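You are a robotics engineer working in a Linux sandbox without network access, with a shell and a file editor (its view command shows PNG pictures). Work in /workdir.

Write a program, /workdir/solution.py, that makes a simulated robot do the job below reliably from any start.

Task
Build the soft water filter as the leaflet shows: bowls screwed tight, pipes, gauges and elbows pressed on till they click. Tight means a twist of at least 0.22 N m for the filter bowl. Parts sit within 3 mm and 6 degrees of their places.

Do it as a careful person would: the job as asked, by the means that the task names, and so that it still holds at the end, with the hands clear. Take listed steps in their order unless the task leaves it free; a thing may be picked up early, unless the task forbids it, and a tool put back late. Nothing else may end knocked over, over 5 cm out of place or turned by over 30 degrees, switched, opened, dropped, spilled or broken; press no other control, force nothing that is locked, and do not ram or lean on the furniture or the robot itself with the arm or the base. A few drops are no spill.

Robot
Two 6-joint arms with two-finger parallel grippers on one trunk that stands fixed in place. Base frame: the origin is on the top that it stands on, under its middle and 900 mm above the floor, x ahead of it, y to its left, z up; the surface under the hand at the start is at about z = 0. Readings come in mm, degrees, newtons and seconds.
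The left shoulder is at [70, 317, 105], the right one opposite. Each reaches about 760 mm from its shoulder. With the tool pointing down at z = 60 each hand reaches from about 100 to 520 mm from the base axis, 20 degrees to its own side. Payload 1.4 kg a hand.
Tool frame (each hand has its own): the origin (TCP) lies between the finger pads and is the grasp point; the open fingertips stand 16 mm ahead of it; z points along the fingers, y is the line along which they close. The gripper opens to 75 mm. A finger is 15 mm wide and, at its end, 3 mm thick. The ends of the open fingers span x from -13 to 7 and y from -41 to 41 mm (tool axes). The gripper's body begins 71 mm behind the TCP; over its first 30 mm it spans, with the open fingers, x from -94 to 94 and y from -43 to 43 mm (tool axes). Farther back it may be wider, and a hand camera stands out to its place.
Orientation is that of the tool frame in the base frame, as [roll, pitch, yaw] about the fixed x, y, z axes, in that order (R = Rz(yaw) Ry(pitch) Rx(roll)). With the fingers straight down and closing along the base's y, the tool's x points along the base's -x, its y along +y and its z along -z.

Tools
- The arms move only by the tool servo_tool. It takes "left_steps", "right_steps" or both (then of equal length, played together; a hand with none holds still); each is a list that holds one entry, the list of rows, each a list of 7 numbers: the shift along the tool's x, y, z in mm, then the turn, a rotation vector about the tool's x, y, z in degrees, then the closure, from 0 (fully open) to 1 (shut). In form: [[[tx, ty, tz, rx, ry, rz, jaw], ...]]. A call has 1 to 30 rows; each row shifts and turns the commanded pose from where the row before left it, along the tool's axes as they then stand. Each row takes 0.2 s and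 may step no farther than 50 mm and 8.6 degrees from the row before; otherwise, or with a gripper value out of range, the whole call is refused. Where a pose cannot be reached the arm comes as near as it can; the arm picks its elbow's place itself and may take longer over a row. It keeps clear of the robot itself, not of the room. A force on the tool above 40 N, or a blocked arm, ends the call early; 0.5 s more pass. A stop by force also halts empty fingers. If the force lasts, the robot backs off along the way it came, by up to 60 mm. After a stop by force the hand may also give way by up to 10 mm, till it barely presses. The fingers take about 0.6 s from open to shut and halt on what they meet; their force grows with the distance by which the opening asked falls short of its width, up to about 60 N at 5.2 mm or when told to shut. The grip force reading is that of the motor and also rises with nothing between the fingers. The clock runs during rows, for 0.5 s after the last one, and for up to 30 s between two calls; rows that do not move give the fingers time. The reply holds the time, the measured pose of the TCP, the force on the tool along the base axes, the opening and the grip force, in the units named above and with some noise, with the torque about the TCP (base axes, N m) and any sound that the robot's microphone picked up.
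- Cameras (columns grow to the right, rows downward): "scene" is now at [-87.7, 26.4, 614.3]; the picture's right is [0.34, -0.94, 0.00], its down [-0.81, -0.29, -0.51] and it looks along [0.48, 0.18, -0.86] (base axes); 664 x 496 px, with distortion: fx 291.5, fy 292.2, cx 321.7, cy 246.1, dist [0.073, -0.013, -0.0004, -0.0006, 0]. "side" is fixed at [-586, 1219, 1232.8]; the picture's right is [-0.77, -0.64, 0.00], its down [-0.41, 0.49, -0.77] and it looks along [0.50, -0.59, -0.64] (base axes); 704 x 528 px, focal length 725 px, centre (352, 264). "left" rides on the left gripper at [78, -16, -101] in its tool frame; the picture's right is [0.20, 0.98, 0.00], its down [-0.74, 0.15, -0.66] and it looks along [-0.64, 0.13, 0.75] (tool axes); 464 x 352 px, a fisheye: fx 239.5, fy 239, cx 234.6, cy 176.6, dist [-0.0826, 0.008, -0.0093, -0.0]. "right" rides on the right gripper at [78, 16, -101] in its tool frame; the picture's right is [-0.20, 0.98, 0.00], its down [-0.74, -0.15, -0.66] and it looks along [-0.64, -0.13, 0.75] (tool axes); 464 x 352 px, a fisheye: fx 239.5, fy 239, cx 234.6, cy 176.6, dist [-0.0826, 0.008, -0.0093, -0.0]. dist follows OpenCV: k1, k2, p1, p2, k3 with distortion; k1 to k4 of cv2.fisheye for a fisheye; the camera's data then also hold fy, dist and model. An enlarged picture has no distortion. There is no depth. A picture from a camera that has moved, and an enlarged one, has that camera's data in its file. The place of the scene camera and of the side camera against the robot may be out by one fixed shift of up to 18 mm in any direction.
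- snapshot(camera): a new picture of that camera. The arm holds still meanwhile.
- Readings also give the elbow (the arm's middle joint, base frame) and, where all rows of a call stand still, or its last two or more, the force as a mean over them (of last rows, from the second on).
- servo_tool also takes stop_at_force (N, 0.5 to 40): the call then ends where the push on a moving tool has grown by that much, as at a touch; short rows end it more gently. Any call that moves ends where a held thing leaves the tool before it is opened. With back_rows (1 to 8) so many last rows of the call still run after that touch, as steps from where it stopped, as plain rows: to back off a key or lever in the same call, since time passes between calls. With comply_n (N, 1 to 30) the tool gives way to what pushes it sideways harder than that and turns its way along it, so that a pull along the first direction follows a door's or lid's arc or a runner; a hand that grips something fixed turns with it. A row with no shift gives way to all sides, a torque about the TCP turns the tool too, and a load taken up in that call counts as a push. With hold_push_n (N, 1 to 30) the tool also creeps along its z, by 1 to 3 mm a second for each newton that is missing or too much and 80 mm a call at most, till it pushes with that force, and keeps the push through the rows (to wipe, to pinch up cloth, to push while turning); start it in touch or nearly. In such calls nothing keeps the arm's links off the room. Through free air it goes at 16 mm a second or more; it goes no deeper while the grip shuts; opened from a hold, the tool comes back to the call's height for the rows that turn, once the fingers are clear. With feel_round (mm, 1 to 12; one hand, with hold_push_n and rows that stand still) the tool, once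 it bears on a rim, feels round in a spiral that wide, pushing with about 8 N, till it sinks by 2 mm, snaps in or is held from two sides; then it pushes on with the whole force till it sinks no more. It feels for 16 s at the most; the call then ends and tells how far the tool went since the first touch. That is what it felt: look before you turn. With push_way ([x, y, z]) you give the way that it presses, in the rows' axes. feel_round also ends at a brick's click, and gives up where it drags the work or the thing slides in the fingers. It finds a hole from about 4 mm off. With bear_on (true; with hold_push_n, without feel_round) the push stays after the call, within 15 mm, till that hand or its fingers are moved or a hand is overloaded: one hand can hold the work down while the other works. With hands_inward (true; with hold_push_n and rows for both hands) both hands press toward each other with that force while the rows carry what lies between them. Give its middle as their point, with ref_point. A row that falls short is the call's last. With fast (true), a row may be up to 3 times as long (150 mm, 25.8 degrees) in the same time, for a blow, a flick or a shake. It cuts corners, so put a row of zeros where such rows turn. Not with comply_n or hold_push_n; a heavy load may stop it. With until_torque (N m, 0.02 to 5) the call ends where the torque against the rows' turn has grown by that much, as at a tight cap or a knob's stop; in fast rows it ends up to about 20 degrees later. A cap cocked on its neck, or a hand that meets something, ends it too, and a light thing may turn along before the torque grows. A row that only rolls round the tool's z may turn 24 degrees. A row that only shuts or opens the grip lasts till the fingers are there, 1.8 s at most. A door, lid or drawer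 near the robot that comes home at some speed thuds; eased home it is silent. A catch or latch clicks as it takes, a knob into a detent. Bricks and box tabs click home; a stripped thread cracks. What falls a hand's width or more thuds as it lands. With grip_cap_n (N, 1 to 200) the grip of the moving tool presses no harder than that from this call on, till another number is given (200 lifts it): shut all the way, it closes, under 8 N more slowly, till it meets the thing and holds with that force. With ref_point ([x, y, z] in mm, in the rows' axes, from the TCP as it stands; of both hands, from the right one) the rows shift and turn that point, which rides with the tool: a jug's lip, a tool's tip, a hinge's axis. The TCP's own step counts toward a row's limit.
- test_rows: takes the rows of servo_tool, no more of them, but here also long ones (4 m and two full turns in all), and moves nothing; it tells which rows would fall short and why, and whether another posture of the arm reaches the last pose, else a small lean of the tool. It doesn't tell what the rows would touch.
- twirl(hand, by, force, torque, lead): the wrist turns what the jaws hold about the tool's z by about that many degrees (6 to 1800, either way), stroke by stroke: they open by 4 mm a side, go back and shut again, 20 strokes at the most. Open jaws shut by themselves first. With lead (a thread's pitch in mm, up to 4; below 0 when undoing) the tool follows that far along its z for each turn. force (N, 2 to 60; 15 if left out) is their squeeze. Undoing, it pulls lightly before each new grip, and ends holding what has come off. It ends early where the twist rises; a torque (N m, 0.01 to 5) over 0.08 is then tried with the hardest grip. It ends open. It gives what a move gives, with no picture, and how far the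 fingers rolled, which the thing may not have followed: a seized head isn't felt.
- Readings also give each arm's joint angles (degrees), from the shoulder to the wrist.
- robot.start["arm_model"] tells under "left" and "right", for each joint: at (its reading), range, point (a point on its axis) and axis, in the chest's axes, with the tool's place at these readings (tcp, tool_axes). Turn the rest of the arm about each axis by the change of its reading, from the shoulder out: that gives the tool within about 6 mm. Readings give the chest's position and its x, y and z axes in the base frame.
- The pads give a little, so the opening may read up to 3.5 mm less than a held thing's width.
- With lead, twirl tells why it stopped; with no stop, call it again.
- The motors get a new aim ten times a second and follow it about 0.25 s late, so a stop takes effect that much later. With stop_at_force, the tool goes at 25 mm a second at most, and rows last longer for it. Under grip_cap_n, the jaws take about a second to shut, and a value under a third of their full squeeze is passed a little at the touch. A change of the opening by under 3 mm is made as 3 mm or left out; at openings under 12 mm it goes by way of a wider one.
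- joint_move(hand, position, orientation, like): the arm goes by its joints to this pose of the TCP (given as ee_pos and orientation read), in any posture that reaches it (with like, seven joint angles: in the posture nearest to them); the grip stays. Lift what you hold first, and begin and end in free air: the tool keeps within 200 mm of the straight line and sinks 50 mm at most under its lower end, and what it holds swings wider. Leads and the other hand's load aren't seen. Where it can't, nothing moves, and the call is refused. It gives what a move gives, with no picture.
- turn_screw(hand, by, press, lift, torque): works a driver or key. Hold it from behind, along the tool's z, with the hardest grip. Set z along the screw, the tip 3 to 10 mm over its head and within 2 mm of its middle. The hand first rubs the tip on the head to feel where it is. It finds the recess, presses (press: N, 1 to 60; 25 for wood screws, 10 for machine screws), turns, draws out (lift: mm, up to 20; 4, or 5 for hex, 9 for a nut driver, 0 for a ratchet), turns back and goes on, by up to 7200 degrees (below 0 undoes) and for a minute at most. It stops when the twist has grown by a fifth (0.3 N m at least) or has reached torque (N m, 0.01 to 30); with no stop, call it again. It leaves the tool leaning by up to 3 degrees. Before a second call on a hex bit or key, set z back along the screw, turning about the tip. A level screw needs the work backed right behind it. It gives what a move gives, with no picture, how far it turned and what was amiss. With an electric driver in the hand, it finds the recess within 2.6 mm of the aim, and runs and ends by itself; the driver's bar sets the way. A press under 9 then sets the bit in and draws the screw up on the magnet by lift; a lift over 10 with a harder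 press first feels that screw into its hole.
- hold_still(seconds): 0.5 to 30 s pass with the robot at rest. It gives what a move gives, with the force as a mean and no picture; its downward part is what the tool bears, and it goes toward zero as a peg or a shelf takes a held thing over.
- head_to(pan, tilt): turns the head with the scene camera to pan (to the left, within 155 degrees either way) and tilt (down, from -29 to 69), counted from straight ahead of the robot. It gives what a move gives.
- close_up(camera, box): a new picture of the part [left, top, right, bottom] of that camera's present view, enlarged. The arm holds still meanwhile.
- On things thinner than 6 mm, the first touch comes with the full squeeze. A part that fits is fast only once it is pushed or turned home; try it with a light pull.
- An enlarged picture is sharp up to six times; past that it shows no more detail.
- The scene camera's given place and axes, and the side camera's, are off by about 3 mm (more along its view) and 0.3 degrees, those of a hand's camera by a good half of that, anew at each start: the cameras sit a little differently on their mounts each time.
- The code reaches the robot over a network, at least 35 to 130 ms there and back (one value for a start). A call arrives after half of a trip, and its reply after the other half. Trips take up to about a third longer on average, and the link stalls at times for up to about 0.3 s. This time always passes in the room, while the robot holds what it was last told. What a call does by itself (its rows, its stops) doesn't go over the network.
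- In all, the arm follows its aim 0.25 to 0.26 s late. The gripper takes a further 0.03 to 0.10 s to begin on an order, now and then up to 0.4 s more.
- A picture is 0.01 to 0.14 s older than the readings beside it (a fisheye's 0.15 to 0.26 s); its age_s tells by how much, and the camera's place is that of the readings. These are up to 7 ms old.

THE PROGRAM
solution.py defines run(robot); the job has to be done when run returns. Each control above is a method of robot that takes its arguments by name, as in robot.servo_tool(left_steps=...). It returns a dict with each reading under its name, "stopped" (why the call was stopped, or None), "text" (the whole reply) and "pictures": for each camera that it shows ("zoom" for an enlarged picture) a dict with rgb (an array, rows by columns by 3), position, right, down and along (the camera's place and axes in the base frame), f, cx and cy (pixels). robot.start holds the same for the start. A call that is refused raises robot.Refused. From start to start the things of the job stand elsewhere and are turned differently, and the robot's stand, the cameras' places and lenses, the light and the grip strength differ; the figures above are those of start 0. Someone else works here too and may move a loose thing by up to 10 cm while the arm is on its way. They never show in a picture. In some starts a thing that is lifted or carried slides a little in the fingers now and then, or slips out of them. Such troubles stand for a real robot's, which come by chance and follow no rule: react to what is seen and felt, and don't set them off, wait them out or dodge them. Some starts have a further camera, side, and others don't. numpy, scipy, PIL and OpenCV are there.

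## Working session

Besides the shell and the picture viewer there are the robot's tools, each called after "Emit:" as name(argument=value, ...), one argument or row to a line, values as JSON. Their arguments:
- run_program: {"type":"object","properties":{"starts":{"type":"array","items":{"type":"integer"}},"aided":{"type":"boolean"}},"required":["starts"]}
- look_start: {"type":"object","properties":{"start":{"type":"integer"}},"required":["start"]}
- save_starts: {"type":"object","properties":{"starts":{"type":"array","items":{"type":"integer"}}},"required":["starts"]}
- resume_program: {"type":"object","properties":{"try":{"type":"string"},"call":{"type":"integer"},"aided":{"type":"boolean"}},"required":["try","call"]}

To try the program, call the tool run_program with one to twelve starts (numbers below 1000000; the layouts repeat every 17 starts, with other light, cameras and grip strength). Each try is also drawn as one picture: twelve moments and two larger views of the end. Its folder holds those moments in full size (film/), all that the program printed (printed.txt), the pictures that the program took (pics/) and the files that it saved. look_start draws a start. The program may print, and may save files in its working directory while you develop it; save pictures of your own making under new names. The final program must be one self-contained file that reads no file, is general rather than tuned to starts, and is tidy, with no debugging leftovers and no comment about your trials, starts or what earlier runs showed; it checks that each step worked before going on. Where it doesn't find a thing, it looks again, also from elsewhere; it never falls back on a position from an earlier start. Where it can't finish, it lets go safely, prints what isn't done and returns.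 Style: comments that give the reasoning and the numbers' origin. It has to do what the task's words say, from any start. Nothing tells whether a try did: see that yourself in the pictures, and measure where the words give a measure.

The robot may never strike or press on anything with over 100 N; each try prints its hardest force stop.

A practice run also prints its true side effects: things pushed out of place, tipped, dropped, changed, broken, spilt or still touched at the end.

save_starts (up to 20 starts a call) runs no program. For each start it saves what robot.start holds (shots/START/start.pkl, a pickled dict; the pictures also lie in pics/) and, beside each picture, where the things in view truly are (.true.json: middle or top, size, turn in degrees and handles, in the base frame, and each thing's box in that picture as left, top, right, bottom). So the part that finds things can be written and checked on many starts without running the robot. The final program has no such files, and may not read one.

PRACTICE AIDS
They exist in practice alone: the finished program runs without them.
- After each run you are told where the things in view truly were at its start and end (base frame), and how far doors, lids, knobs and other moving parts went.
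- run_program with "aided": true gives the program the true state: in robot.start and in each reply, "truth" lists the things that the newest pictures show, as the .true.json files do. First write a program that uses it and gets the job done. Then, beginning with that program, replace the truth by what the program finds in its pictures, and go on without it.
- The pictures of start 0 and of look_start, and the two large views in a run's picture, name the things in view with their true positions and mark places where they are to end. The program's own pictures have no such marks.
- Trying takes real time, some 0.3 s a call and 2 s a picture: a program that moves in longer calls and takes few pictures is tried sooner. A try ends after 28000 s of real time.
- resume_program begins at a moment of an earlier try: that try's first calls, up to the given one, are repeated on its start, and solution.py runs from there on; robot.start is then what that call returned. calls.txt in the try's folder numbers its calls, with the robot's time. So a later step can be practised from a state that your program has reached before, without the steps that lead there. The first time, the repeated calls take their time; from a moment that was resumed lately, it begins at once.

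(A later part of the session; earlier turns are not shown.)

```bash
cd /workdir/dev/src; cat e_bench.py f_plan.py
```

```text
# ---------------------------------------------------------------------------
# The bench: what is where
# ---------------------------------------------------------------------------

class Seat:
    """A part's place on the block; `entry` is the height at which its mouth meets its guide."""

    def __init__(self, name, kind, place, entry, spin=0):
        self.name, self.kind, self.entry = name, kind, entry
        self.local = pose(place, turn(spin * UP))
        # Push fits take 6 to 30 N; rings, cartridges and bowls only have to be set down.
        self.force = 0 if kind in ("ring", "bowl") or kind.endswith("cartridge") else 32
        self.part = self.plan = None
        self.fast = False  # whether the part has clicked home or is screwed tight
        self.done, self.twists, self.tries, self.cost = False, [], 0, 0.0
        self.period = SHAPES[kind].period  # the part may be turned by any multiple of this

    def letting_go(self, grip, held):
        """The tool's pose in the seat's frame when the fingers open."""
        return grip.over @ inverse(held)


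class Spot(Seat):
    """A free place on the board, where a part can be put aside, turned in any way."""

    def __init__(self, kind, local, cost):
        super().__init__("free spot", kind, (0, 0, 0), 0)
        self.local, self.cost, self.force, self.period = local, cost, 0, 0

    def letting_go(self, grip, held):
        tool = inverse(held)
        lowest = min(apply(frame, FINGER_SOLIDS[0].points)[:, 2].min() for frame in finger_frames(tool, grip.width + 10))
        return raised(tool, max(0, 1.5 - lowest))  # fingers that pass a ring must not meet the board


THREAD = 7.7  # a bowl that is set on its neck stands this far over its seat


def leaflet():
    """The seats in the leaflet's order. Tall parts go on from the far end, past no neighbours."""
    stages = list(zip(("sediment", "carbon", "resin"), BLOCK.NECKS))
    nipples, stud = BLOCK.NIPPLES, BLOCK.NIPPLE_HEIGHT
    bowl_entry = SHAPES["resin cartridge"].height
    return ([Seat(f"{name} sealing ring", "ring", neck, 7) for name, neck in stages]
            + [Seat(f"{name} cartridge", f"{name} cartridge", neck, BLOCK.SPIGOT_HEIGHT)
               for name, neck in stages[::-1]]
            + [Seat(f"{name} bowl", "bowl", neck + 5 * UP, bowl_entry - 5) for name, neck in stages[::-1]]
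            + [Seat("first link pipe", "link pipe", (nipples[2] + nipples[3]) / 2, stud),
               Seat("second link pipe", "link pipe", (nipples[4] + nipples[5]) / 2, stud),
               Seat("inlet gauge", "gauge", nipples[1], stud),
               Seat("outlet gauge", "gauge", nipples[6], stud),
               Seat("inlet elbow", "inlet elbow", nipples[0], stud),
               Seat("outlet elbow", "outlet elbow", nipples[7], stud, spin=180)])


class Part:
    """A part as it was last seen. Of one that rests on the board, height and tilt are known."""

    def __init__(self, kind, frame):
        self.kind, self.shape, self.frame, self.resting = kind, SHAPES[kind], frame, True

    @property
    def top(self):
        return apply(self.frame, self.shape.corners)[:, 2].max()

    @property
    def middle(self):
        return apply(self.frame, self.shape.middle)


class Bench:
    """The block, the parts found so far and the two arms. Its frame is the scene camera's, made level."""

    def __init__(self, robot):
        self.robot, self.seats, self.parts, self.racks = robot, leaflet(), [], []
        self.arms = [Arm(robot, side) for side in ("left", "right")]
        self.block = self.scene = self.area = self.kit = None
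        self.block_astray = self.block_checked = False
        self.scene_error, self.scene_balance = np.eye(4), np.ones(3)

    @property
    def board(self):
        return self.block[2, 3] - BLOCK.THICKNESS

    def place_of(self, seat):
        return self.block @ seat.local

    def loose(self, kind=None):
        """The parts that are neither held nor on their seats."""
        busy = [seat.part for seat in self.seats] + [arm.part for arm in self.arms]
        return [part for part in self.parts if part not in busy and kind in (None, part.kind)]

    def missing(self, kind):
        return sum(seat.kind == kind for seat in self.seats) - sum(part.kind == kind for part in self.parts)

    def forget(self, part):
        self.parts.remove(part)
        for seat in self.seats:
            if seat.part is part:
                seat.part, seat.fast, seat.done = None, False, False

    def mark_area(self):
        """The outline of the kit, under which the board is sure to lie, and that with the arms' feet."""
        points = [apply(self.block, BLOCK.slab.points)]
        points += [apply(part.frame, part.shape.corners) for part in self.parts]
        feet = [arm.base + 150 * circle(8) for arm in self.arms]
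        self.kit, self.area = (ConvexHull(np.vstack(group)[:, :2]).equations for group in (points, points + feet))

    def spots(self, part, seat):
        """Where a part could stand meanwhile: roomy places that are handy for the seat's nearer arm."""
        base = min((arm.base for arm in self.arms), key=lambda base: np.linalg.norm(base - self.place_of(seat)[:3, 3]))
        things = [apply(self.block, BLOCK.skin)] + [apply(rack, RACK) for rack in self.racks]
        things = np.vstack(things + [apply(other.frame, other.shape.skin) for other in self.parts if other is not part])
        spots = []
        for x, y in itertools.product(range(-120, 150, 30), range(-450, 451, 30)):
            local = pose((x, y, -BLOCK.THICKNESS))
            place = (self.block @ local)[:2, 3]
            if BLOCK.slab.distance(local[:3, 3] + 5 * UP) > 0 and outside(self.kit, place) < -30:
                room = np.linalg.norm(things[:, :2] - place, axis=1).min()
                if room > 45:  # a bowl, with 15 mm to spare
                    cost = ((np.linalg.norm(place - base[:2]) - 320) / 80) ** 2 + (max(0, 80 - room) / 25) ** 2
                    spots.append(Spot(part.kind, local, cost))
        return sorted(spots, key=lambda spot: spot.cost)

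    def bodies(self, without=None):
        """All that may hide a thing, as (pose, solids) pairs."""
        result = [] if without is BLOCK else [(self.block, BLOCK.solids)]
        for arm in self.arms:
            result += finger_solids(arm.tool, arm.width + 1)
            if arm.part:
                arm.part.frame = arm.tool @ arm.held
        return result + [(part.frame, part.shape.solids) for part in self.parts
                         if part is not without and part.shape.opaque]

    # ----- the scene camera

    def scene_view(self, points=None, border=0.0):
        picture = take_picture(self.robot, "scene", self.scene, points, border)
        view = View(picture, self.scene_error @ camera_pose(picture), self.scene_balance)
        if points is None:
            self.scene = view
        return view

    def find_block(self):
        """Seeks the block all over the scene picture. Gives its pose, or None."""
        view = self.scene_view()
        # Its top lies about 40 mm over the surface that the robot stands on.
        rests = [pose(40 * UP, turn(angle * UP)) for angle in range(-90, 90, 6)]
        spots = Ground(view, (50, -650), (750, 800), cell=5).spots(BLOCK, rests, 300)[:6]
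        fits = [Fit(view, BLOCK, spun(spot, flip), spread(10, 8, 0.3, 3))
                for spot in spots for flip in (0, 180)]
        best = max(fits, key=lambda fit: fit.support * fit.seen, default=None)
        if best is None or best.support < 0.65:
            return None
        near = self.scene_view(apply(best.frame, BLOCK.slab.points), 15)
        fit = Fit(near, BLOCK, best.frame, spread(3, 4, 0.3, 1))
        self.scene_balance = white_balance(near, fit.frame, [])
        return fit.frame if fit.support > 0.6 else None

    def anchor(self, seen):
        """Fixes the bench's frame: the block is level, whatever tilt the scene camera gave it.

        If the block is later found elsewhere, what sits on it goes along.
        """
        block = pose(seen[:3, 3], turn(heading(seen[:3, 0]) * UP))
        if self.block is None:
            self.block, self.scene_error = block, block @ inverse(seen)
        elif np.abs(difference(block, self.block)[[0, 1, 5]] * (1, 1, 3)).max() > 3:
            block[2, 3] = self.block[2, 3]
            for seat in self.seats:
                if seat.part:
                    seat.part.frame = block @ inverse(self.block) @ seat.part.frame
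            for arm in self.arms:
                arm.covariance[Arm.BASE, Arm.BASE] += spread(3, 0, 0, 0.3)
            self.block = block
        self.block_astray, self.block_checked = False, self.block_astray

    # ----- the hand cameras

    def sight_block(self, arm, vital=True):
        """Corrects the arm by a picture of the block. Gives the view in which it showed, or None.

        vital: the hand is about to work on the block, so it must not be missing from a clear view.
        """
        if not View(arm.lens, arm.tool @ arm.mount).shows(apply(self.block, BLOCK.NIPPLES + BLOCK.NECKS)).any():
            return None
        view = arm.view()
        doubt = arm.doubt(self.block[:3, 3]) + spread(0.5, 0.5, 0.1, 0.2)
        for widening in (1, 2, 4, 8):
            fit = Fit(view, BLOCK, self.block, widening * doubt, self.bodies(BLOCK))
            trace("  block", arm.side, lever(arm.tool[:3, 3] - self.block[:3, 3]) @ difference(fit.frame, self.block), fit)
            if fit.support > 0.75 and fit.count > 20 * widening:
                # A calibrated arm errs by up to 3 mm and 0.4 degrees; for more, the head has to look.
                off = lever((arm.tool - self.block)[:3, 3]) @ difference(fit.frame, self.block)
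                if vital and not self.block_checked and max(np.linalg.norm(off[:2]) / 4.5, abs(off[5]) / 0.8) > 1:
                    break
                self.block_checked &= not vital
                arm.learn(fit, self.block)
                return View(view.picture, arm.tool @ arm.mount, arm.balance)
            if fit.seen < 0.15:
                return None
        if vital:
            self.block_astray = True
            raise Trouble("the block is not where it was")
        return None

    def close_view(self, arm, part, border=8.0):
        return arm.view(apply(part.frame, part.shape.corners), border)

    # ----- finding parts

    def rests(self, kind):
        """The ways in which a part may rest, with its middle over the origin."""
        shape = SHAPES[kind]
        spins = range(0, shape.period or 1, 20)
        heights = (0, RACK_HEIGHT) if kind == "ring" else (0,)
        return [spun(pose((self.board + height) * UP, self.block[:3, :3]), spin)
                for height in heights for spin in spins]

    def candidates(self, view, kinds):
        """The missing parts of these kinds that the view may show, as (rating, part)."""
        ground = Ground(view, self.block[:2, 3] - (240, 620), self.block[:2, 3] + (260, 620))
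        found = []
        for kind in filter(self.missing, kinds):
            parts = [Part(kind, spot) for spot in ground.spots(SHAPES[kind], self.rests(kind), 3 * SHAPES[kind].radius)]
            parts = [part for part in parts if not self.taken(part) and self.grounded(part, view)]
            found += [self.rated(part, view) for part in parts[:self.missing(kind) + 2]]
        return found

    def rated(self, part, view):
        """How well the view bears out a supposed part, and the part as it fits best."""
        leeway = spread(3, 3 if part.kind == "ring" else 1, 0.7, 10)
        fit = Fit(view, part.shape, part.frame, leeway, self.bodies())
        trace("  try", part.kind, fit.frame[:3, 3], fit, level=2)
        return fit.quality * min(1, fit.seen / 0.8) ** 0.5, Part(part.kind, fit.frame)

    def admit(self, found):
        """Adds the supposed parts that are well borne out, the clearest first."""
        for rating, part in sorted(found, key=lambda item: -item[0]):
            if rating > 0.5 and self.missing(part.kind) and not self.taken(part):
                self.parts.append(part)
                trace("  found", part.kind, part.frame[:3, 3], round(rating, 2))

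    def grounded(self, part, view):
        """Whether the board shows round a supposed part, as it doesn't round a picture on the leaflet."""
        points = (part.shape.radius + 6) * circle(24) + (*part.middle[:2], self.board)
        points = points[view.shows(points)]
        return len(points) > 6 and likeness(sample(view.image, view.project(points)[None]), "board").mean() > 0.3

    def taken(self, part):
        """Whether a supposed part would overlap the block or a known part."""
        core = apply(part.frame, part.shape.core)
        for frame, solids in [(self.block, [BLOCK.slab])] + [(p.frame, p.shape.solids) for p in self.parts]:
            local = apply(inverse(frame), np.vstack([core, core.mean(0)]))
            if min(solid.distance(local).min() for solid in solids) < -1:
                return True
        return False

    def scan_scene(self, kinds=SHAPES):
        """Looks over the bench in three overlapping close-ups."""
        known = list(self.parts)
        views = [self.scene_view(self.block[:3, 3] + box((-150, 170), (y - 200, y + 200), (-30, 30)).points)
                 for y in (330, 0, -330)]
        self.admit([item for view in views for item in self.candidates(view, kinds)])
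        for part in self.parts:
            if part.kind == "ring" and part not in known:
                self.find_rack(part)

    def scan_below(self, arm, kinds):
        """Looks below a hand. Its wide view is too coarse to be sure, so each hint gets a close-up."""
        view = arm.view()
        # Along a line of sight flatter than 40 degrees, a small error of the arm shifts a thing far.
        hints = [part for rating, part in self.candidates(view, kinds)
                 if rating > 0.3 and unit(view.frame[:3, 3] - part.middle)[2] > 0.64]
        self.admit([self.rated(part, self.close_view(arm, part, 14)) for part in hints])

    def find_rack(self, ring):
        """Tells from a close-up whether a ring lies on a rack, and which way the pale bars run."""
        view = self.scene_view(apply(ring.frame, ring.shape.corners), 12)
        seen = Fit(view, ring.shape, ring.frame, spread(3, 3, 0.5, 0.01), self.bodies(ring)).frame[:3, 3]
        tops = seen + np.einsum("r,aj->arj", (-31.5, -20.5, 20.5, 31.5), circle(120)[:60])
        pale = np.log(sample(view.image, view.project(tops)).min(-1) + 8)
        # A bar is 8 mm wide: 15 to 21 degrees to either side of it the dark board shows.
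        stands_out = sum(np.roll(pale.mean(1), k) - np.roll(pale.mean(1), 6 * np.sign(k) + k) for k in (-1, 1)) / 2
        height = RACK_HEIGHT if stands_out.max() > 0.15 else 0
        ray = seen - view.frame[:3, 3]
        ring.frame = pose(seen + ray * (self.board + height - seen[2]) / ray[2])
        trace("  rack", seen, ring.frame[:3, 3], 3 * stands_out.argmax(), stands_out.max(), np.sort(stands_out)[-12])
        if height:
            self.racks.append(spun(raised(ring.frame, -height), 3 * stands_out.argmax()))


def outside(outline, points):
    """How far points lie beyond a convex outline that is given as half-planes."""
    return (points[..., :2] @ outline[:, :2].T + outline[:, 2]).max()


def white_balance(view, block, bodies):
    """The gains that make the block's top a neutral grey in the view's picture."""
    points = apply(block, BLOCK.core)
    points = points[view.shows(points) & ~hidden(view.frame[:3, 3], points, bodies)]
    if len(points) < 6:
        return view.balance
    white = np.median(sample(view.image, view.project(points)[None])[0], axis=0) / view.balance
    return white.mean() / white


# ---------------------------------------------------------------------------
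# Planning: which hand takes a part, how, and by which way
# ---------------------------------------------------------------------------

class Grip:
    """One way to hold a part. frame: the tool's pose in the part's frame."""

    def __init__(self, tip, reach, yaw, pitch, width, offset=0.0, cost=0.0):
        """tip: how high over the part's mouth the fingers end; offset: along the part's y.

        The part's axis passes through the middle of the pads at `reach` over the fingers' end.
        """
        # Leaning makes the front corner, at x = 7 and z = 16, the lowest point of a finger.
        sine, cosine = abs(np.sin(pitch * RAD)), np.cos(pitch * RAD)
        behind = min(5.5, 1.3 * reach / (sine + cosine))
        pad = 7 - behind, 0, 16 - (reach - behind * sine) / cosine
        self.frame = hand_pose(offset * Y_AXIS + (tip + reach) * UP, yaw, pitch) @ inverse(pose(pad))
        self.held = inverse(self.frame)  # the part's pose in the tool's frame
        self.tip, self.pitch, self.width, self.force, self.sink = tip, pitch, width, 200, 0.0
        self.over = np.eye(4)  # the part's pose in its seat's frame when it is let go
        # At 12 degrees of lean a downward push runs through the soft wrist's axis.
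        self.cost = cost + ((pitch - 12) / 25) ** 2

    def fits(self, width):
        """Whether the fingers hold the part; the pads give by up to 3.5 mm."""
        return max(1.0, self.width - 6) < width < self.width + 2.5


def ring_grip(side, pitch, tip):
    """The ring squashes at a touch, so it is pinched by its wall.

    The inner finger then cannot pass the neck's rim. Instead the ring is tipped till its far
    side hooks behind the neck, and falls the rest of the way.
    """
    wall = side * 26.75
    grip = Grip(tip, 2.5 - tip, 0, pitch, 5, wall, cost=4 * (tip > 0))
    grip.force, grip.sink = 15, 1.5 * (tip > 0)
    grip.over = pose((0, wall, BLOCK.NECK_HEIGHT + 2 - tip), turn(side * 11 * X_AXIS)) @ pose(-wall * Y_AXIS)
    return grip


# Nearly upright, so that the hand can go far round the bowl.
SCREW_GRIP = Grip(70, 8, 0, 6, 56.5)


def grips(kind):
    pitches = (0, 8, 15, 22, 30, 38, 45)
    if kind == "ring":
        # On its rack the fingers can pass the ring; on the board they cannot.
        return [ring_grip(side, pitch, tip) for side in (1, -1) for pitch in pitches for tip in (-2.5, 0.3)]
    if kind == "bowl":
        return [Grip(68, 8, 0, pitch, 56.5) for pitch in pitches]
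    if kind == "gauge":
        return [Grip(20, 7, 0, pitch, 34) for pitch in pitches]
    if kind == "link pipe":
        return [Grip(11, 8, 0, pitch, 50) for pitch in pitches]
    if kind.endswith("elbow"):  # across the body, or from the body to the spout's end
        return [Grip(13, 8, yaw, pitch, *size) for pitch in pitches
                for yaw, size in ((90, (18,)), (270, (18,)), (0, (33, 7.5, 0.5)), (180, (33, 7.5, 0.5)))]
    return [Grip(48, 8, 0, pitch, 37) for pitch in pitches]


class Option:
    """A pose of a hand, with its joint readings and its cost."""

    def __init__(self, tool, joints, cost):
        self.tool, self.joints, self.cost = tool, joints, cost


class Plan:
    """Which arm takes which part, with which grip and poses, to which seat."""

    def __init__(self, arm, part, grip, pick, seat, place):
        self.arm, self.part, self.grip, self.pick, self.seat, self.place = arm, part, grip, pick, seat, place
        self.cost, self.tries = grip.cost + pick.cost + seat.cost + place.cost, 0
        if part.kind == "gauge":  # carried without a turn, its dial still reads from the front
            self.cost += 3 * (abs(difference(place.tool, pick.tool)[5]) > 5)


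class Space:
    """What one arm has to keep clear of, as things stand."""

    FAR = 30.0  # gaps beyond this all count the same

    def __init__(self, bench, arm, without=None):
        self.bench, self.arm = bench, arm
        clouds = [apply(bench.block, BLOCK.skin)] + [apply(rack, RACK) for rack in bench.racks]
        clouds += [apply(part.frame, part.shape.skin) for part in bench.parts if part not in (without, arm.part)]
        for other in bench.arms:
            if other is not arm and other.parked:
                clouds += [apply(frame, solid.points) for frame, solids in hand_solids(other.tool, other.opening)
                           for solid in solids]
        self.cloud, self.into_block = np.vstack(clouds), inverse(bench.block)

    def gap(self, bodies):
        """The least distance from any of the (pose, solids) pairs to the things on the bench."""
        gap = self.FAR
        for frame, solids in bodies:
            local = (self.cloud - frame[:3, 3]) @ frame[:3, :3]
            for solid in solids:
                corners = apply(frame, solid.points)
                gap = min(gap, corners[:, 2].min() - self.bench.board,
                          BLOCK.slab.distance(apply(self.into_block, corners)).min())
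                near = ((local > solid.points.min(0) - gap) & (local < solid.points.max(0) + gap)).all(1)
                if near.any():
                    gap = min(gap, solid.distance(local[near]).min())
        return gap

    def gap_at(self, joints):
        """The gap of the hand and of what it holds."""
        arm, tool = self.arm, self.arm.tool_at(joints)
        bodies = hand_solids(tool, max(arm.opening, arm.width))
        return self.gap(bodies + [(tool @ arm.held, arm.part.shape.solids)] if arm.part else bodies)

    def overhang(self, bodies):
        """How far the hand sticks out past the kit, where other things may stand unmeasured."""
        corners = np.vstack([apply(frame, solid.points) for frame, solids in bodies for solid in solids])
        return max(0, outside(self.bench.area, corners))

    def option(self, tool, openings, lift, force=0.0, point=None):
        """Rates a pose of the hand that is reached from `lift` mm above; None if it is ruled out."""
        arm = self.arm
        outward = tool[:3, 3] - arm.base
        # The wrist rolls 118 degrees either way, and the arm is 760 mm long.
        if np.linalg.norm(outward[:2]) > 680 or unit(outward[:2]) @ (tool[1, 1], -tool[0, 1]) < -0.6:
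            return None
        hand = hand_solids(tool, openings[0])
        gap = self.gap(hand + hand_solids(tool, openings[1])[:2])
        joints = arm.solve(tool) if gap > 0 else None
        above = None if joints is None else arm.solve(raised(tool, lift), joints)
        if above is None:
            return None
        aims = [joints, above] + ([joints + arm.stretch(joints, force, point)] if force else [])
        room, foot = min(map(arm.room, aims)), min(map(arm.foot_gap, aims))
        if room < 0.5 or foot < 2:
            return None
        cost = sum((weight * max(0, 1 - margin / ample)) ** 2
                   for margin, ample, weight in ((gap, 12, 2), (room, 11, 1.6), (foot, 20, 2)))
        cost += (self.overhang(hand) / 25) ** 2 + (joints[5] / 110) ** 2 + 5 * (self.gap([(tool, [SIGHT])]) < 0)
        cost += (max(0, 60 - above[2]) / 11) ** 2  # a nearly straight arm creeps and steers badly
        return Option(tool, joints, cost)

    def options(self, frame, period, relative, *needs):
        """The usable poses of the hand relative to a part, turned in any way that looks the same."""
        options = [self.option(spun(frame, spin) @ relative, *needs) for spin in range(0, 360, period or 15)]
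        return list(filter(None, options))

    def picks(self, part, grip):
        return self.options(part.frame, part.shape.period, grip.frame, (grip.width + 14, grip.width), 12)

    def places(self, seat, grip, held):
        """The poses of the hand at which a part, held like that, is on a seat."""
        return self.options(self.bench.place_of(seat), seat.period, seat.letting_go(grip, held),
                            (grip.width + 10, grip.width), max(12, seat.entry + 4), seat.force, held[:3, 3])

    def leg(self, start, end):
        """A way between two postures: the wrist turns evenly while the tool goes straight, or round the foot."""
        arm = self.arm
        first, last = arm.chain(start)[0][:3, 3], arm.chain(end)[0][:3, 3]
        count = int(max(np.linalg.norm(last - first) / 15, np.abs(end - start).max() / 6)) + 1
        path = []
        for share in np.arange(1, count + 1) / count:
            joints, place = start + share * (end - start), first + share * (last - first)
            wanted = min(15, arm.foot_gap(start) + 50 * share, arm.foot_gap(end) + 50 * (1 - share))
            for number in range(6):
                if number > 1:
                    place += unit((place - arm.base) * (1, 1, 0)) * max(0, wanted - arm.foot_gap(joints))
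                tool, pivots, axes = arm.chain(joints)
                slope = arm.jacobian(tool[:3, 3], pivots, axes)[:3, :3]
                joints[:3] += np.linalg.solve(slope.T @ slope + 0.05 * np.eye(3), slope.T @ (place - tool[:3, 3]))
            path.append(joints.clip(arm.limits[:, 0] + 0.5, arm.limits[:, 1] - 0.5))
        return path

    def route(self, end):
        """Up, across and down to a posture, no higher than it takes to pass everything well."""
        arm = self.arm
        clearance = 25 if arm.part else 15  # a part may slide down between the fingers
        ends = [(joints, arm.tool_at(joints)) for joints in (arm.joints, end)]
        needed = min(clearance, self.gap_at(arm.joints) - 1, self.gap_at(end) - 1)
        best, best_gap = None, -np.inf
        for top in max(tool[2, 3] for _, tool in ends) + np.arange(0, 200, 15):
            first, second = [arm.nearest(raised(tool, top - tool[2, 3]), joints, 0.2, 1.5) for joints, tool in ends]
            across = self.leg(first, second)
            path = self.leg(arm.joints, first) + across + self.leg(second, end)
            gap = min(map(self.gap_at, across)) - clearance
            if gap >= 0 or gap > best_gap:
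                gap = min(gap, min(map(self.gap_at, path)) - needed)
            if gap > best_gap:
                best, best_gap = path, gap
            if gap >= 0:
                break
        trace("  route top", top, "gap", best_gap, "needed", needed, level=1 if best_gap < 0 else 2)
        return best
```

```bash
cd /workdir/dev/src; sed -n 1,300p g_steps.py
```

```text
# ---------------------------------------------------------------------------
# The work
# ---------------------------------------------------------------------------

class Builder:
    HOVER = 14.0  # the fingertips stay this far over things until they are seen close up
    ATTEMPTS = 10  # for each seat
    AWKWARD = 8.0  # a plan that costs more is worth a second grip on the way

    def __init__(self, robot):
        self.robot, self.bench = robot, Bench(robot)

    # ----- getting about

    def travel(self, arm, goal):
        """Takes the hand to a pose (or as near as it gets), with the other hand out of the way."""
        for other in self.bench.arms:
            if other is not arm:
                self.park(other)
        arm.parked = False
        self.go(arm, arm.nearest(goal, None, 0.3, 1.5))

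    def go(self, arm, joints):
        arm.follow(Space(self.bench, arm).route(joints), speed=30, pause=3, free=True)

    def park(self, arm):
        """Folds the arm high over its own foot, turned a little outward."""
        if not arm.parked:
            yaw = 35 * np.sign(arm.base[1])
            joints = arm.nearest(hand_pose(arm.base + turn(yaw * UP) @ (220, 0, 200), yaw, 12), None, 0.3, 3)
            if self.bench.block is None:
                arm.move(raised(arm.tool, max(0, 200 - arm.tool[2, 3])))
                arm.follow([joints])
            else:
                self.go(arm, joints)
            arm.parked = True

    def look_from(self, arm, point, height, swing=0, pitch=15):
        """Puts the hand over a point, swung from the heading in which the arm points."""
        self.travel(arm, hand_pose((*point[:2], self.bench.board + height), heading(point - arm.base) + swing, pitch))

    def over(self, tool, part, gap=HOVER):
        """The tool's pose raised till the fingertips, 16 mm ahead, are a gap over the part."""
        top = part.top
        if any(seat.part is part for seat in self.bench.seats):  # a ring lies lower than the spigot
            top = max(top, self.bench.block[2, 3] + BLOCK.SPIGOT_HEIGHT)
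        return raised(tool, top + gap + 16 - tool[2, 3])

    # ----- taking stock

    def locate_block(self):
        bench = self.bench
        pan, down = self.robot.start["head pan, tilt"]
        for head in (None, (pan + 25, down), (pan - 25, down), (pan - 55, down), (pan, down - 15)):
            if head:
                self.robot.head_to(pan=head[0], tilt=head[1])
            seen = bench.find_block()
            if seen is not None:
                return bench.anchor(seen)
        raise Trouble("the filter block is not to be seen")

    def calibrate(self, arm):
        """Learns the camera's place from the fingertips, and the arm's errors from the block."""
        bench, good = self.bench, 0
        nearer = unit((arm.base - bench.block[:3, 3]) * (1, 1, 0))
        far = np.linalg.norm((arm.base - bench.block[:3, 3])[:2])
        point = bench.block[:3, 3] + nearer * max(20, far - 400)
        for height, swing, pitch in ((170, 0, 20), (140, 35, 12), (130, -35, 12), (130, 0, 35), (150, 0, 25)):
            self.look_from(arm, point, height, swing, pitch)
            if not good:
                arm.find_mount()
            view = bench.sight_block(arm, vital=False)
            if view:
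                good, arm.balance = good + 1, white_balance(view, bench.block, bench.bodies(BLOCK))
            if good == 4:
                break
        if good < 2:
            raise Trouble(f"the {arm.side} hand's camera does not find the block")

    def search(self, kinds):
        """Looks for missing parts: from the head, and then with the hands from all over the bench."""
        bench = self.bench
        for arm in bench.arms:
            self.park(arm)
        bench.scan_scene(kinds)
        for swing, y, x in itertools.product((0, 40, -40), (330, -330, 120, -120), (-70, 70)):
            if not any(map(bench.missing, kinds)):
                return
            point = bench.block[:3, 3] + (x, y, 0)
            arm = min(bench.arms, key=lambda arm: np.linalg.norm(arm.base - point))
            self.look_from(arm, point, 170, swing, 10)
            bench.scan_below(arm, kinds)

    def prepare(self):
        bench = self.bench
        for arm in bench.arms:
            self.park(arm)
        self.locate_block()
        bench.scan_scene()
        for arm in bench.arms[::-1]:
            self.calibrate(arm)
        if any(map(bench.missing, SHAPES)):
            self.search(SHAPES)
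        bench.mark_area()

    # ----- picking

    def plan(self, parts, seats, choices):
        """The cheapest way to take one of the parts to one of the seats with one of the grips, or None."""
        bench, plans = self.bench, []
        for arm in bench.arms:
            spaces = {part: Space(bench, arm, part) for part in parts}
            for grip, (part, space) in itertools.product(choices, spaces.items()):
                picks = space.picks(part, grip)
                for seat in seats if picks else ():
                    places = space.places(seat, grip, grip.held)
                    plans += [Plan(arm, part, grip, pick, seat, place) for pick in picks for place in places]
        return min(plans, key=lambda plan: plan.cost, default=None)

    def inspect(self, arm, part, shift):
        """Measures a loose part from close by. One that rests on the board also corrects the arm."""
        bench, shape, expected = self.bench, part.shape, part.frame
        spin = 8 if shape.period else 0.01
        leeway = spread(shift, 0.8, 0.5, spin) if part.resting else spread(shift, shift, 3, spin)
        view, bodies = bench.close_view(arm, part, 8 + 2 * shift), bench.bodies(part)
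        doubt = arm.doubt(expected[:3, 3])
        fit = Fit(view, shape, expected, leeway + doubt, bodies)
        if fit.support < 0.9:  # it may be turned or shifted further than was thought
            wide = leeway + spread(6, 0, 0, spin)
            guesses = [spun(expected, angle) for angle in range(0, shape.period or 1, 30)]
            other = best_fit(view, shape, guesses, wide + doubt, bodies)
            trace("  other?", difference(other.frame, expected), other, fit.support)
            if other.support > fit.support + 0.08:
                fit, leeway, expected = other, wide, nudged(expected, difference(other.frame, expected) * (0, 0, 0, 0, 0, 1))
        trace("  inspect", part.kind, difference(fit.frame, part.frame), fit.frame[:3, 3], fit)
        if fit.quality < 0.4 and (fit.support < 0.85 or fit.seen < 0.5):
            bench.forget(part)
            raise Trouble(f"the {part.kind} is not where it was")
        seen, before = inverse(arm.tool) @ fit.frame, part.frame
        arm.learn(fit, expected, leeway)
        part.frame = level(arm.tool @ seen) if part.resting else arm.tool @ seen
        if np.abs(difference(part.frame, before) / (12, 12, 12, 15, 15, 20)).max() > 1:
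            raise Trouble(f"the {part.kind} lies otherwise than planned for")

    def pick(self, plan):
        bench, arm, part, grip = self.bench, plan.arm, plan.part, plan.grip
        trace("SEAT", plan.seat.name, arm.side, part.frame[:3, 3], "pitch", grip.pitch, "yaw", heading(plan.pick.tool[:3, 1]) - 90, heading(plan.place.tool[:3, 1]) - 90, "cost", grip.cost, plan.pick.cost, plan.place.cost)
        plan.seat.plan, part.frame = plan, plan.pick.tool @ grip.held
        self.travel(arm, self.over(plan.pick.tool, part))
        arm.set_fingers(grip.width + 16)
        bench.sight_block(arm, vital=False)
        self.inspect(arm, part, 4)
        arm.settle(self.over(part.frame @ grip.frame, part, 2), 2)
        self.inspect(arm, part, 1.5)
        arm.settle(raised(part.frame @ grip.frame, grip.sink), 1)
        if grip.sink:
            arm.move(raised(part.frame @ grip.frame, -grip.sink), 5)
        self.grasp(arm, grip)
        arm.part, arm.grip, arm.held = part, grip, inverse(arm.tool) @ part.frame
        self.see_held(arm)
        arm.move(raised(arm.tool, 20))

    def grasp(self, arm, grip):
        arm.set_fingers(0, grip.force)
        trace("  gripped", arm.width, arm.reading[arm.side + "_grasp_force"])
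        if not grip.fits(arm.width):
            raise Trouble("the fingers have missed")

    def see_held(self, arm):
        """Measures how the part sits in the fingers.

        A small swivel hardly shows, so the part is taken to sit as it did, unless the
        picture clearly tells that it has slid.
        """
        part = arm.part
        part.frame = arm.tool @ arm.held
        view, bodies = self.bench.close_view(arm, part, 16), self.bench.bodies(part)
        guess, slack = part.frame, arm.slack(1.2, 4 if part.kind == "ring" else 0.6)
        fit = Fit(view, part.shape, guess, slack, bodies, rough=False)
        if fit.seen < 0.25:  # a neighbour hides it
            return
        if fit.support < 0.9:
            fit = max(fit, Fit(view, part.shape, guess, slack, bodies), key=lambda fit: fit.support)
        if fit.support < 0.9:
            slid = best_fit(view, part.shape, [raised(guess, -drop) for drop in (0, 8, 16, 24)], arm.slack(4, 8), bodies)
            trace("  slid?", part.kind, difference(slid.frame, guess), slid, fit.support)
            fit = slid if slid.support > fit.support + 0.08 else fit
        trace("  held", part.kind, difference(fit.frame, guess), (inverse(arm.tool) @ fit.frame)[:3, 3], fit)
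        if fit.support < 0.5:
            raise Trouble(f"the {part.kind} does not show in the fingers")
        arm.held = inverse(arm.tool) @ fit.frame

    def release(self, arm, play=13):
        if arm.part:
            arm.part.frame = arm.tool @ arm.held
        arm.part = arm.held = None
        arm.set_fingers(arm.width + play)

    # ----- setting on

    def seated_tool(self, seat):
        """The pose of the hand, turned about as planned, at which what it holds is on the seat."""
        plan = seat.plan
        tools = [spun(self.bench.place_of(seat), spin) @ seat.letting_go(plan.grip, plan.arm.held)
                 for spin in range(0, 360, seat.period or 1)]
        return max(tools, key=lambda tool: np.trace(tool[:3, :3].T @ plan.place.tool[:3, :3]))

    def carry(self, seat):
        """Takes the held part to where it hangs well over its seat."""
        arm = seat.plan.arm
        self.travel(arm, raised(self.seated_tool(seat), seat.entry + 22))
        if not arm.grip.fits(arm.width):
            raise Trouble(f"the {seat.kind} has slipped out")

    def aim(self, seat, height):
        """Brings the held part to a height over its seat, looking till it is there."""
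        arm = seat.plan.arm
        for looks in range(4):
            self.see_held(arm)
            self.bench.sight_block(arm)
            goal = self.seated_tool(seat)
            offset = (arm.tool @ arm.held - raised(goal, height) @ arm.held)[:3, 3]
            trace("  offset", offset)
            if np.linalg.norm(offset[:2]) < 0.7 + 0.25 * looks and abs(offset[2]) < 3:
                break
            arm.settle(raised(goal, height))
        return goal

    def lower(self, seat, entry, end):
        """Lowers the held part past the entry of a guide. Where it bears on the rim, tries beside."""
        arm = seat.plan.arm
        # The chamfers catch from about 1.5 mm off.
        for beside in np.vstack([np.zeros((2, 3)), 1.5 * circle(4), 2.8 * circle(8)]):
            goal = self.aim(seat, entry + 3)
            aside = nudged(goal, np.r_[beside, 0, 0, 0])
            if beside.any():
                arm.settle(raised(aside, entry + 2))
            # Aiming 7 mm too low presses with 5 N, under which the hand sinks by 2 mm.
            arm.move(raised(aside, entry - 7), 5)
            height = (arm.tool - goal)[2, 3]
            trace("  entered", entry, height, arm.reading[arm.side + "_force"])
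            if height < entry - 4:
                arm.move(raised(goal, end), 8)
                height = (arm.tool - goal)[2, 3]
                trace("  lowered", end, (arm.tool @ arm.held - goal @ arm.held)[:3, 3], arm.reading[arm.side + "_force"])
                if height < end + 4:
                    return goal
            arm.settle(raised(goal, entry + 3), 2)
        raise Trouble(f"the {seat.kind} does not go on")

    def hook(self, seat):
        """Lowers the ring's far side just beyond the neck and draws it back against the neck.

        The side that is held is then clear of the rim, and falls when the fingers open.
        """
        arm = seat.plan.arm
        goal = self.aim(seat, seat.entry + 3)
        beyond = np.r_[unit((goal @ arm.held - goal)[:3, 3] * (1, 1, 0)), 0, 0, 0]
        arm.settle(nudged(goal, 1.5 * beyond), 1, 3)
        trace("  hooked", (arm.tool @ arm.held - goal @ arm.held)[:3, 3], beyond[:2])
        arm.move(nudged(goal, -2.5 * beyond), 3)
        arm.move(arm.tool, 3)  # or the strained arm would spring back as the fingers open
        trace("  drawn", (arm.tool @ arm.held - goal @ arm.held)[:3, 3])

    def set_on(self, seat):
        """Carries the held part to its seat, sets it on and makes it fast as far as one grip does."""
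        arm = seat.plan.arm
        self.carry(seat)
        if seat.kind == "ring":
            self.hook(seat)
        elif seat.kind == "bowl":
            self.lower(seat, seat.entry, THREAD + 3)
            goal = self.aim(seat, THREAD + 3)
        else:
            goal = self.lower(seat, seat.entry, 0)
        seat.part, arm.part = arm.part, None
        seat.part.frame = self.bench.place_of(seat)
        if seat.kind == "bowl":
            seat.part.frame = raised(seat.part.frame, THREAD)
            arm.move(raised(goal, THREAD - 1), 5, 2)
        elif seat.force:
            self.press(seat, goal)
        self.release(arm, 22 if seat.kind == "ring" else 13)  # a near finger would lift the ring again
        arm.move(self.over(arm.tool, seat.part))

    def set_down(self, spot):
        """Carries the held part to a free spot and stands it there."""
        arm, part = spot.plan.arm, spot.plan.arm.part
        self.carry(spot)
        self.see_held(arm)
        self.bench.sight_block(arm)
        goal = self.seated_tool(spot)
        arm.settle(raised(goal, 5), 2)
        arm.move(raised(goal, -2), 4)
        self.release(arm)
        part.frame, part.resting = level(part.frame), True
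        part.frame[2, 3] = self.bench.board
        arm.move(self.over(arm.tool, part))

    def replan(self, arm, seats):
```

```bash
cd /workdir/dev/src; sed -n 300,600p g_steps.py
```

```text
    def replan(self, arm, seats):
        """A plan that takes the held part, as it now sits in the fingers, to the first seat that can be reached."""
        space = Space(self.bench, arm)
        for seat in seats:
            places = space.places(seat, arm.grip, arm.held)
            if places:
                place = min(places, key=lambda place: place.cost)
                seat.plan = Plan(arm, arm.part, arm.grip, place, seat, place)
                return seat.plan
        return None

    def put_aside(self, arm, seat):
        plan = self.replan(arm, self.bench.spots(arm.part, seat))
        if not plan:
            raise Trouble(f"there is no room to put the {arm.part.kind} down")
        self.set_down(plan.seat)

    def bring_near(self, part, seat):
        """Moves a part to a spot from which it is easier to take to its seat. Tells whether it did."""
        spots = self.bench.spots(part, seat)
        for first in range(0, len(spots), 6):
            plan = self.plan([part], spots[first:first + 6], grips(part.kind))
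            if plan:
                self.pick(plan)
                self.set_down(plan.seat)
                return True
        return False

    def fetch(self, seat):
        """Ends with a part for the seat in a hand, and with a plan for taking it there."""
        bench = self.bench
        for arm in bench.arms:
            if arm.part:
                if seat.tries % 3 and self.replan(arm, [seat]):
                    return
                self.put_aside(arm, seat)
        if any(map(bench.missing, SHAPES)):
            self.search(SHAPES)
        parts = bench.loose(seat.kind)
        # A part that went astray may lie on the seat itself, so no other one goes there meanwhile.
        if not parts or seat.plan and bench.missing(seat.kind):
            raise Trouble(f"a {seat.kind} is not to be seen")
        parts = [part for part in parts if not part.resting] or parts
        plan = self.plan(parts, [seat], grips(seat.kind))
        if not plan or plan.cost > self.AWKWARD:
            part = plan.part if plan else min(parts, key=lambda part: np.linalg.norm(part.middle - bench.block[:3, 3]))
            if self.bring_near(part, seat):
                plan = self.plan([part], [seat], grips(seat.kind))
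        if not plan:
            raise Trouble(f"no hand can take the {seat.kind} to its seat")
        self.pick(plan)

    # ----- making fast

    def press(self, seat, goal):
        """Pushes harder step by step till the part clicks."""
        arm = seat.plan.arm
        clicks = arm.clicks
        for force in range(8, seat.force + 1, 4):
            arm.move(goal, 5, force)
            trace("  pressed", force, (arm.tool @ arm.held - goal @ arm.held)[:3, 3], arm.reading[arm.side + "_force"], arm.width)
            seat.fast = arm.clicks > clicks
            if seat.fast:
                break
        arm.move(goal, 5)

    def press_again(self, seat):
        """Takes the best grip there is on a part that has righted itself on its nipples, and presses."""
        bench, part = self.bench, seat.part
        spaces = {arm: Space(bench, arm, part) for arm in bench.arms}
        seat.plan = plan = min([Plan(arm, part, grip, place, seat, place)
                                for arm, grip in itertools.product(bench.arms, grips(seat.kind))
                                for place in spaces[arm].places(seat, grip, grip.held)],
                               key=lambda plan: plan.cost, default=seat.plan)
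        arm, tool = plan.arm, plan.place.tool
        self.travel(arm, self.over(tool, part))
        arm.set_fingers(plan.grip.width + 12)
        bench.sight_block(arm)
        arm.settle(raised(tool, 2), 1)
        self.grasp(arm, plan.grip)
        arm.grip, arm.held = plan.grip, plan.grip.held
        self.press(seat, tool)
        self.release(arm)
        arm.move(self.over(arm.tool, part))
        return arm

    def circling(self, seat, tool):
        """The poses, 5 degrees apart, through which the hand can go clockwise round the seat."""
        arm, axis, tools = seat.plan.arm, self.bench.place_of(seat), []
        space = Space(self.bench, arm, seat.part)
        for angle in range(5, 161, 5):
            turned = spun(axis, -angle) @ inverse(axis) @ tool
            if not space.option(turned, (SCREW_GRIP.width + 13, SCREW_GRIP.width), 5):
                break
            tools.append(turned)
        return tools

    def stroke(self, seat, start):
        """Turns the gripped bowl on, pressing lightly, till the wrist's way ends or it is tight.

        Once the bowl meets the ring, the twist grows by 0.012 N m a degree. The reading includes
        the wrist's friction, so 0.33 N m are asked beyond what it reads while the bowl runs free.
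        """
        arm, tools = seat.plan.arm, self.circling(seat, start)
        while tools and not seat.fast:
            free = np.median([0.08] + seat.twists)
            count = 1 if arm.twist > free + 0.08 else 3
            path = [arm.joints]
            for tool in tools[:count]:
                path.append(arm.nearest(tool, path[-1]))
            arm.follow(path[1:], 25, arm.stretch(path[-1], 3, arm.held[:3, 3]), pause=1)
            tools = tools[count:]
            if seat.part.frame[2, 3] > self.bench.place_of(seat)[2, 3] + 2.5:
                seat.twists.append(arm.twist)
            seat.fast = arm.twist > free + 0.33
            trace("  twist", len(tools), arm.twist, free, (arm.tool - start)[2, 3], arm.width, level=1 if arm.twist > free + 0.08 else 2)
        arm.move(arm.tool, 5)

    def screw(self, seat):
        """Takes a new grip on the bowl, as far anticlockwise as pays, and turns it on."""
        arm, axis = seat.plan.arm, self.bench.place_of(seat)
        upright = pose((*axis[:2, 3], seat.part.frame[2, 3]), turn(heading(axis[:3, 3] - arm.base) * UP))
        starts = [spun(upright, angle) @ SCREW_GRIP.frame for angle in (80, 60, 40, 20)]
        start = max(starts, key=lambda tool: len(self.circling(seat, tool)))
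        arm.set_fingers(SCREW_GRIP.width + 14)
        if arm.tool[2, 3] < start[2, 3] + 10:  # still round the bowl
            path = [arm.joints]
            for tool in self.circling(seat, raised(start, 2))[::-1]:
                if difference(tool, arm.tool)[5] > 0:
                    path.append(arm.nearest(tool, path[-1]))
            arm.follow(path, 35, pause=0)
        else:
            self.travel(arm, self.over(start, seat.part))
        arm.settle(start, 1)
        self.grasp(arm, SCREW_GRIP)
        arm.grip, arm.held = SCREW_GRIP, SCREW_GRIP.held
        self.stroke(seat, start)
        self.release(arm)

    def flatten(self, seat):
        """A ring that hangs askew has its high side on the neck's rim, and a gap at its low side.

        The shut fingers push the low side in, which frees the high side, and then press that down.
        """
        bench, ring = self.bench, seat.part
        place = bench.place_of(seat)[:3, 3]
        frame = pose(place, turn((heading(ring.frame[:3, 2]) - 90) * UP))  # y points to the low side
        start = 39 + np.linalg.norm((ring.frame[:3, 3] - place)[:2])
        # (y, height) of the fingertips, which together are 6 mm thick; the ring's radius is 29.
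        stations = [(start, 36), (start, 2.5), (28.5, 2.5), (35, 2.5), (35, 36), (-27, 36), (-27, 22), (-27, 6), (-29, 36)]
        ways = []
        for arm, yaw, pitch in itertools.product(bench.arms, (0, 180), (0, 8, 15, 22, 30)):
            space = Space(bench, arm, ring)
            tools = [frame @ Grip(height, 2, yaw, pitch, 0, y).frame for y, height in stations]
            options = [space.option(tools[number], (0, 0), 20) for number in (1, 6)]
            if all(options):
                ways.append((sum(option.cost for option in options), arm, tools))
        if not ways:
            raise Trouble("the ring cannot be pressed down")
        _, arm, tools = min(ways, key=lambda way: way[0])
        self.travel(arm, tools[0])
        arm.set_fingers(0, 15)
        bench.sight_block(arm)
        for number, tool in enumerate(tools):
            if number in (2, 7):  # in touch with the ring
                arm.move(tool, 4)
            else:
                arm.settle(tool, 1 if number in (1, 6) else 3)
            trace("  station", number, (arm.tool - tool)[:3, 3], arm.reading[arm.side + "_force"])
        return arm

    def review(self, seat, arm):
        """Measures the part on its seat. Gives its height over it; one that is off it is loose again."""
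        bench, part = self.bench, seat.part
        place, ring = bench.place_of(seat), seat.kind == "ring"
        # A ring may hang with one side on the rim, 16 degrees askew.
        guesses = [nudged(place, np.r_[0, 0, 7.7, 16 * axis]) for axis in circle(6)] if ring else [raised(place, 4)]
        needed = 0.8 if ring else 0.5
        for rise in (0, 30):
            if rise:
                arm.move(raised(arm.tool, rise))
            bench.sight_block(arm)
            view, bodies = bench.close_view(arm, part, 14), bench.bodies(part)
            fit = Fit(view, part.shape, place if ring else part.frame, spread(1, 1.5, 1.5, 3), bodies)
            if fit.support < needed + 0.15:
                askew = best_fit(view, part.shape, guesses, spread(4, 4, 6, 5), bodies)
                trace("  askew?", (askew.frame - place)[:3, 3], tilt(askew.frame), askew, fit.support)
                fit = askew if askew.support > fit.support + 0.05 else fit
            offset = (fit.frame - place)[:3, 3]
            trace("  review", offset, tilt(fit.frame), heading(fit.frame[:3, 0]) - heading(place[:3, 0]), fit)
            if fit.support > needed:
                break
        else:
            if seat.fast:
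                return 0
            bench.forget(part)
            raise Trouble(f"the {part.kind} does not show on its seat")
        part.frame = fit.frame
        if np.linalg.norm(offset[:2]) > (15 if ring else 3.5) and not seat.fast:
            seat.part, part.resting = None, False
            raise Trouble(f"the {part.kind} is beside its seat")
        return offset[2]

    def complete(self, seat):
        """Takes up the work on a seat from whatever state it is in."""
        if seat.part:
            self.travel(seat.plan.arm, self.over(seat.plan.place.tool, seat.part))
        else:
            self.fetch(seat)
            self.set_on(seat)
        arm = seat.plan.arm
        for rounds_left in range(16 if seat.kind == "bowl" else 3, -1, -1):
            height = self.review(seat, arm)
            seated = height < 2.2 and tilt(seat.part.frame) < 4.5
            if seat.kind == "bowl":
                seat.done = seat.fast = seat.fast and seated
            else:
                seat.done = seat.fast if seat.force else seated
            if seat.done:
                return arm.move(self.over(arm.tool, seat.part))
            if not rounds_left:
                break
            if seat.kind == "bowl":
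                self.screw(seat)
            elif seat.kind == "ring":
                arm = self.flatten(seat)
            elif seat.force:
                arm = self.press_again(seat)
            else:
                break
        seat.part.resting, seat.part = False, None
        raise Trouble(f"the {seat.name} does not sit as it should")

    # ----- the whole job

    def recover(self):
        """After trouble, a hand that has lost its part opens, and an empty one draws back."""
        bench = self.bench
        for arm in bench.arms:
            if arm.part:
                arm.set_fingers(0, arm.grip.force)
                if not arm.grip.fits(arm.width):
                    bench.forget(arm.part)
                    arm.part = None
            if not arm.parked:
                if not arm.part:
                    self.release(arm)
                arm.move(raised(arm.tool, 30))
        if bench.block_astray:
            for arm in bench.arms:
                self.park(arm)
            self.locate_block()

    def work_on(self, seat):
        for seat.tries in range(self.ATTEMPTS):
            try:
                if seat.tries:
                    self.recover()
                return self.complete(seat)
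            except Trouble as trouble:
                print(f"{seat.name}: {trouble}")

    def build(self):
        """Works through the leaflet. A step that fails ends the work, since the later ones build on it."""
        self.prepare()
        for seat in self.bench.seats:
            checkpoint(self, seat.name)
            self.work_on(seat)
            if not seat.done:
                self.recover()
                for arm in self.bench.arms:
                    if arm.part:
                        self.put_aside(arm, seat)
                break
        for arm in self.bench.arms:
            self.park(arm)


def run(robot):
    builder = Builder(robot)
    try:
        builder.build()
    except Trouble as trouble:
        print(trouble)
    undone = [seat.name for seat in builder.bench.seats if not seat.done]
    print("Not done: " + ", ".join(undone) if undone else "The filter is built.")
```

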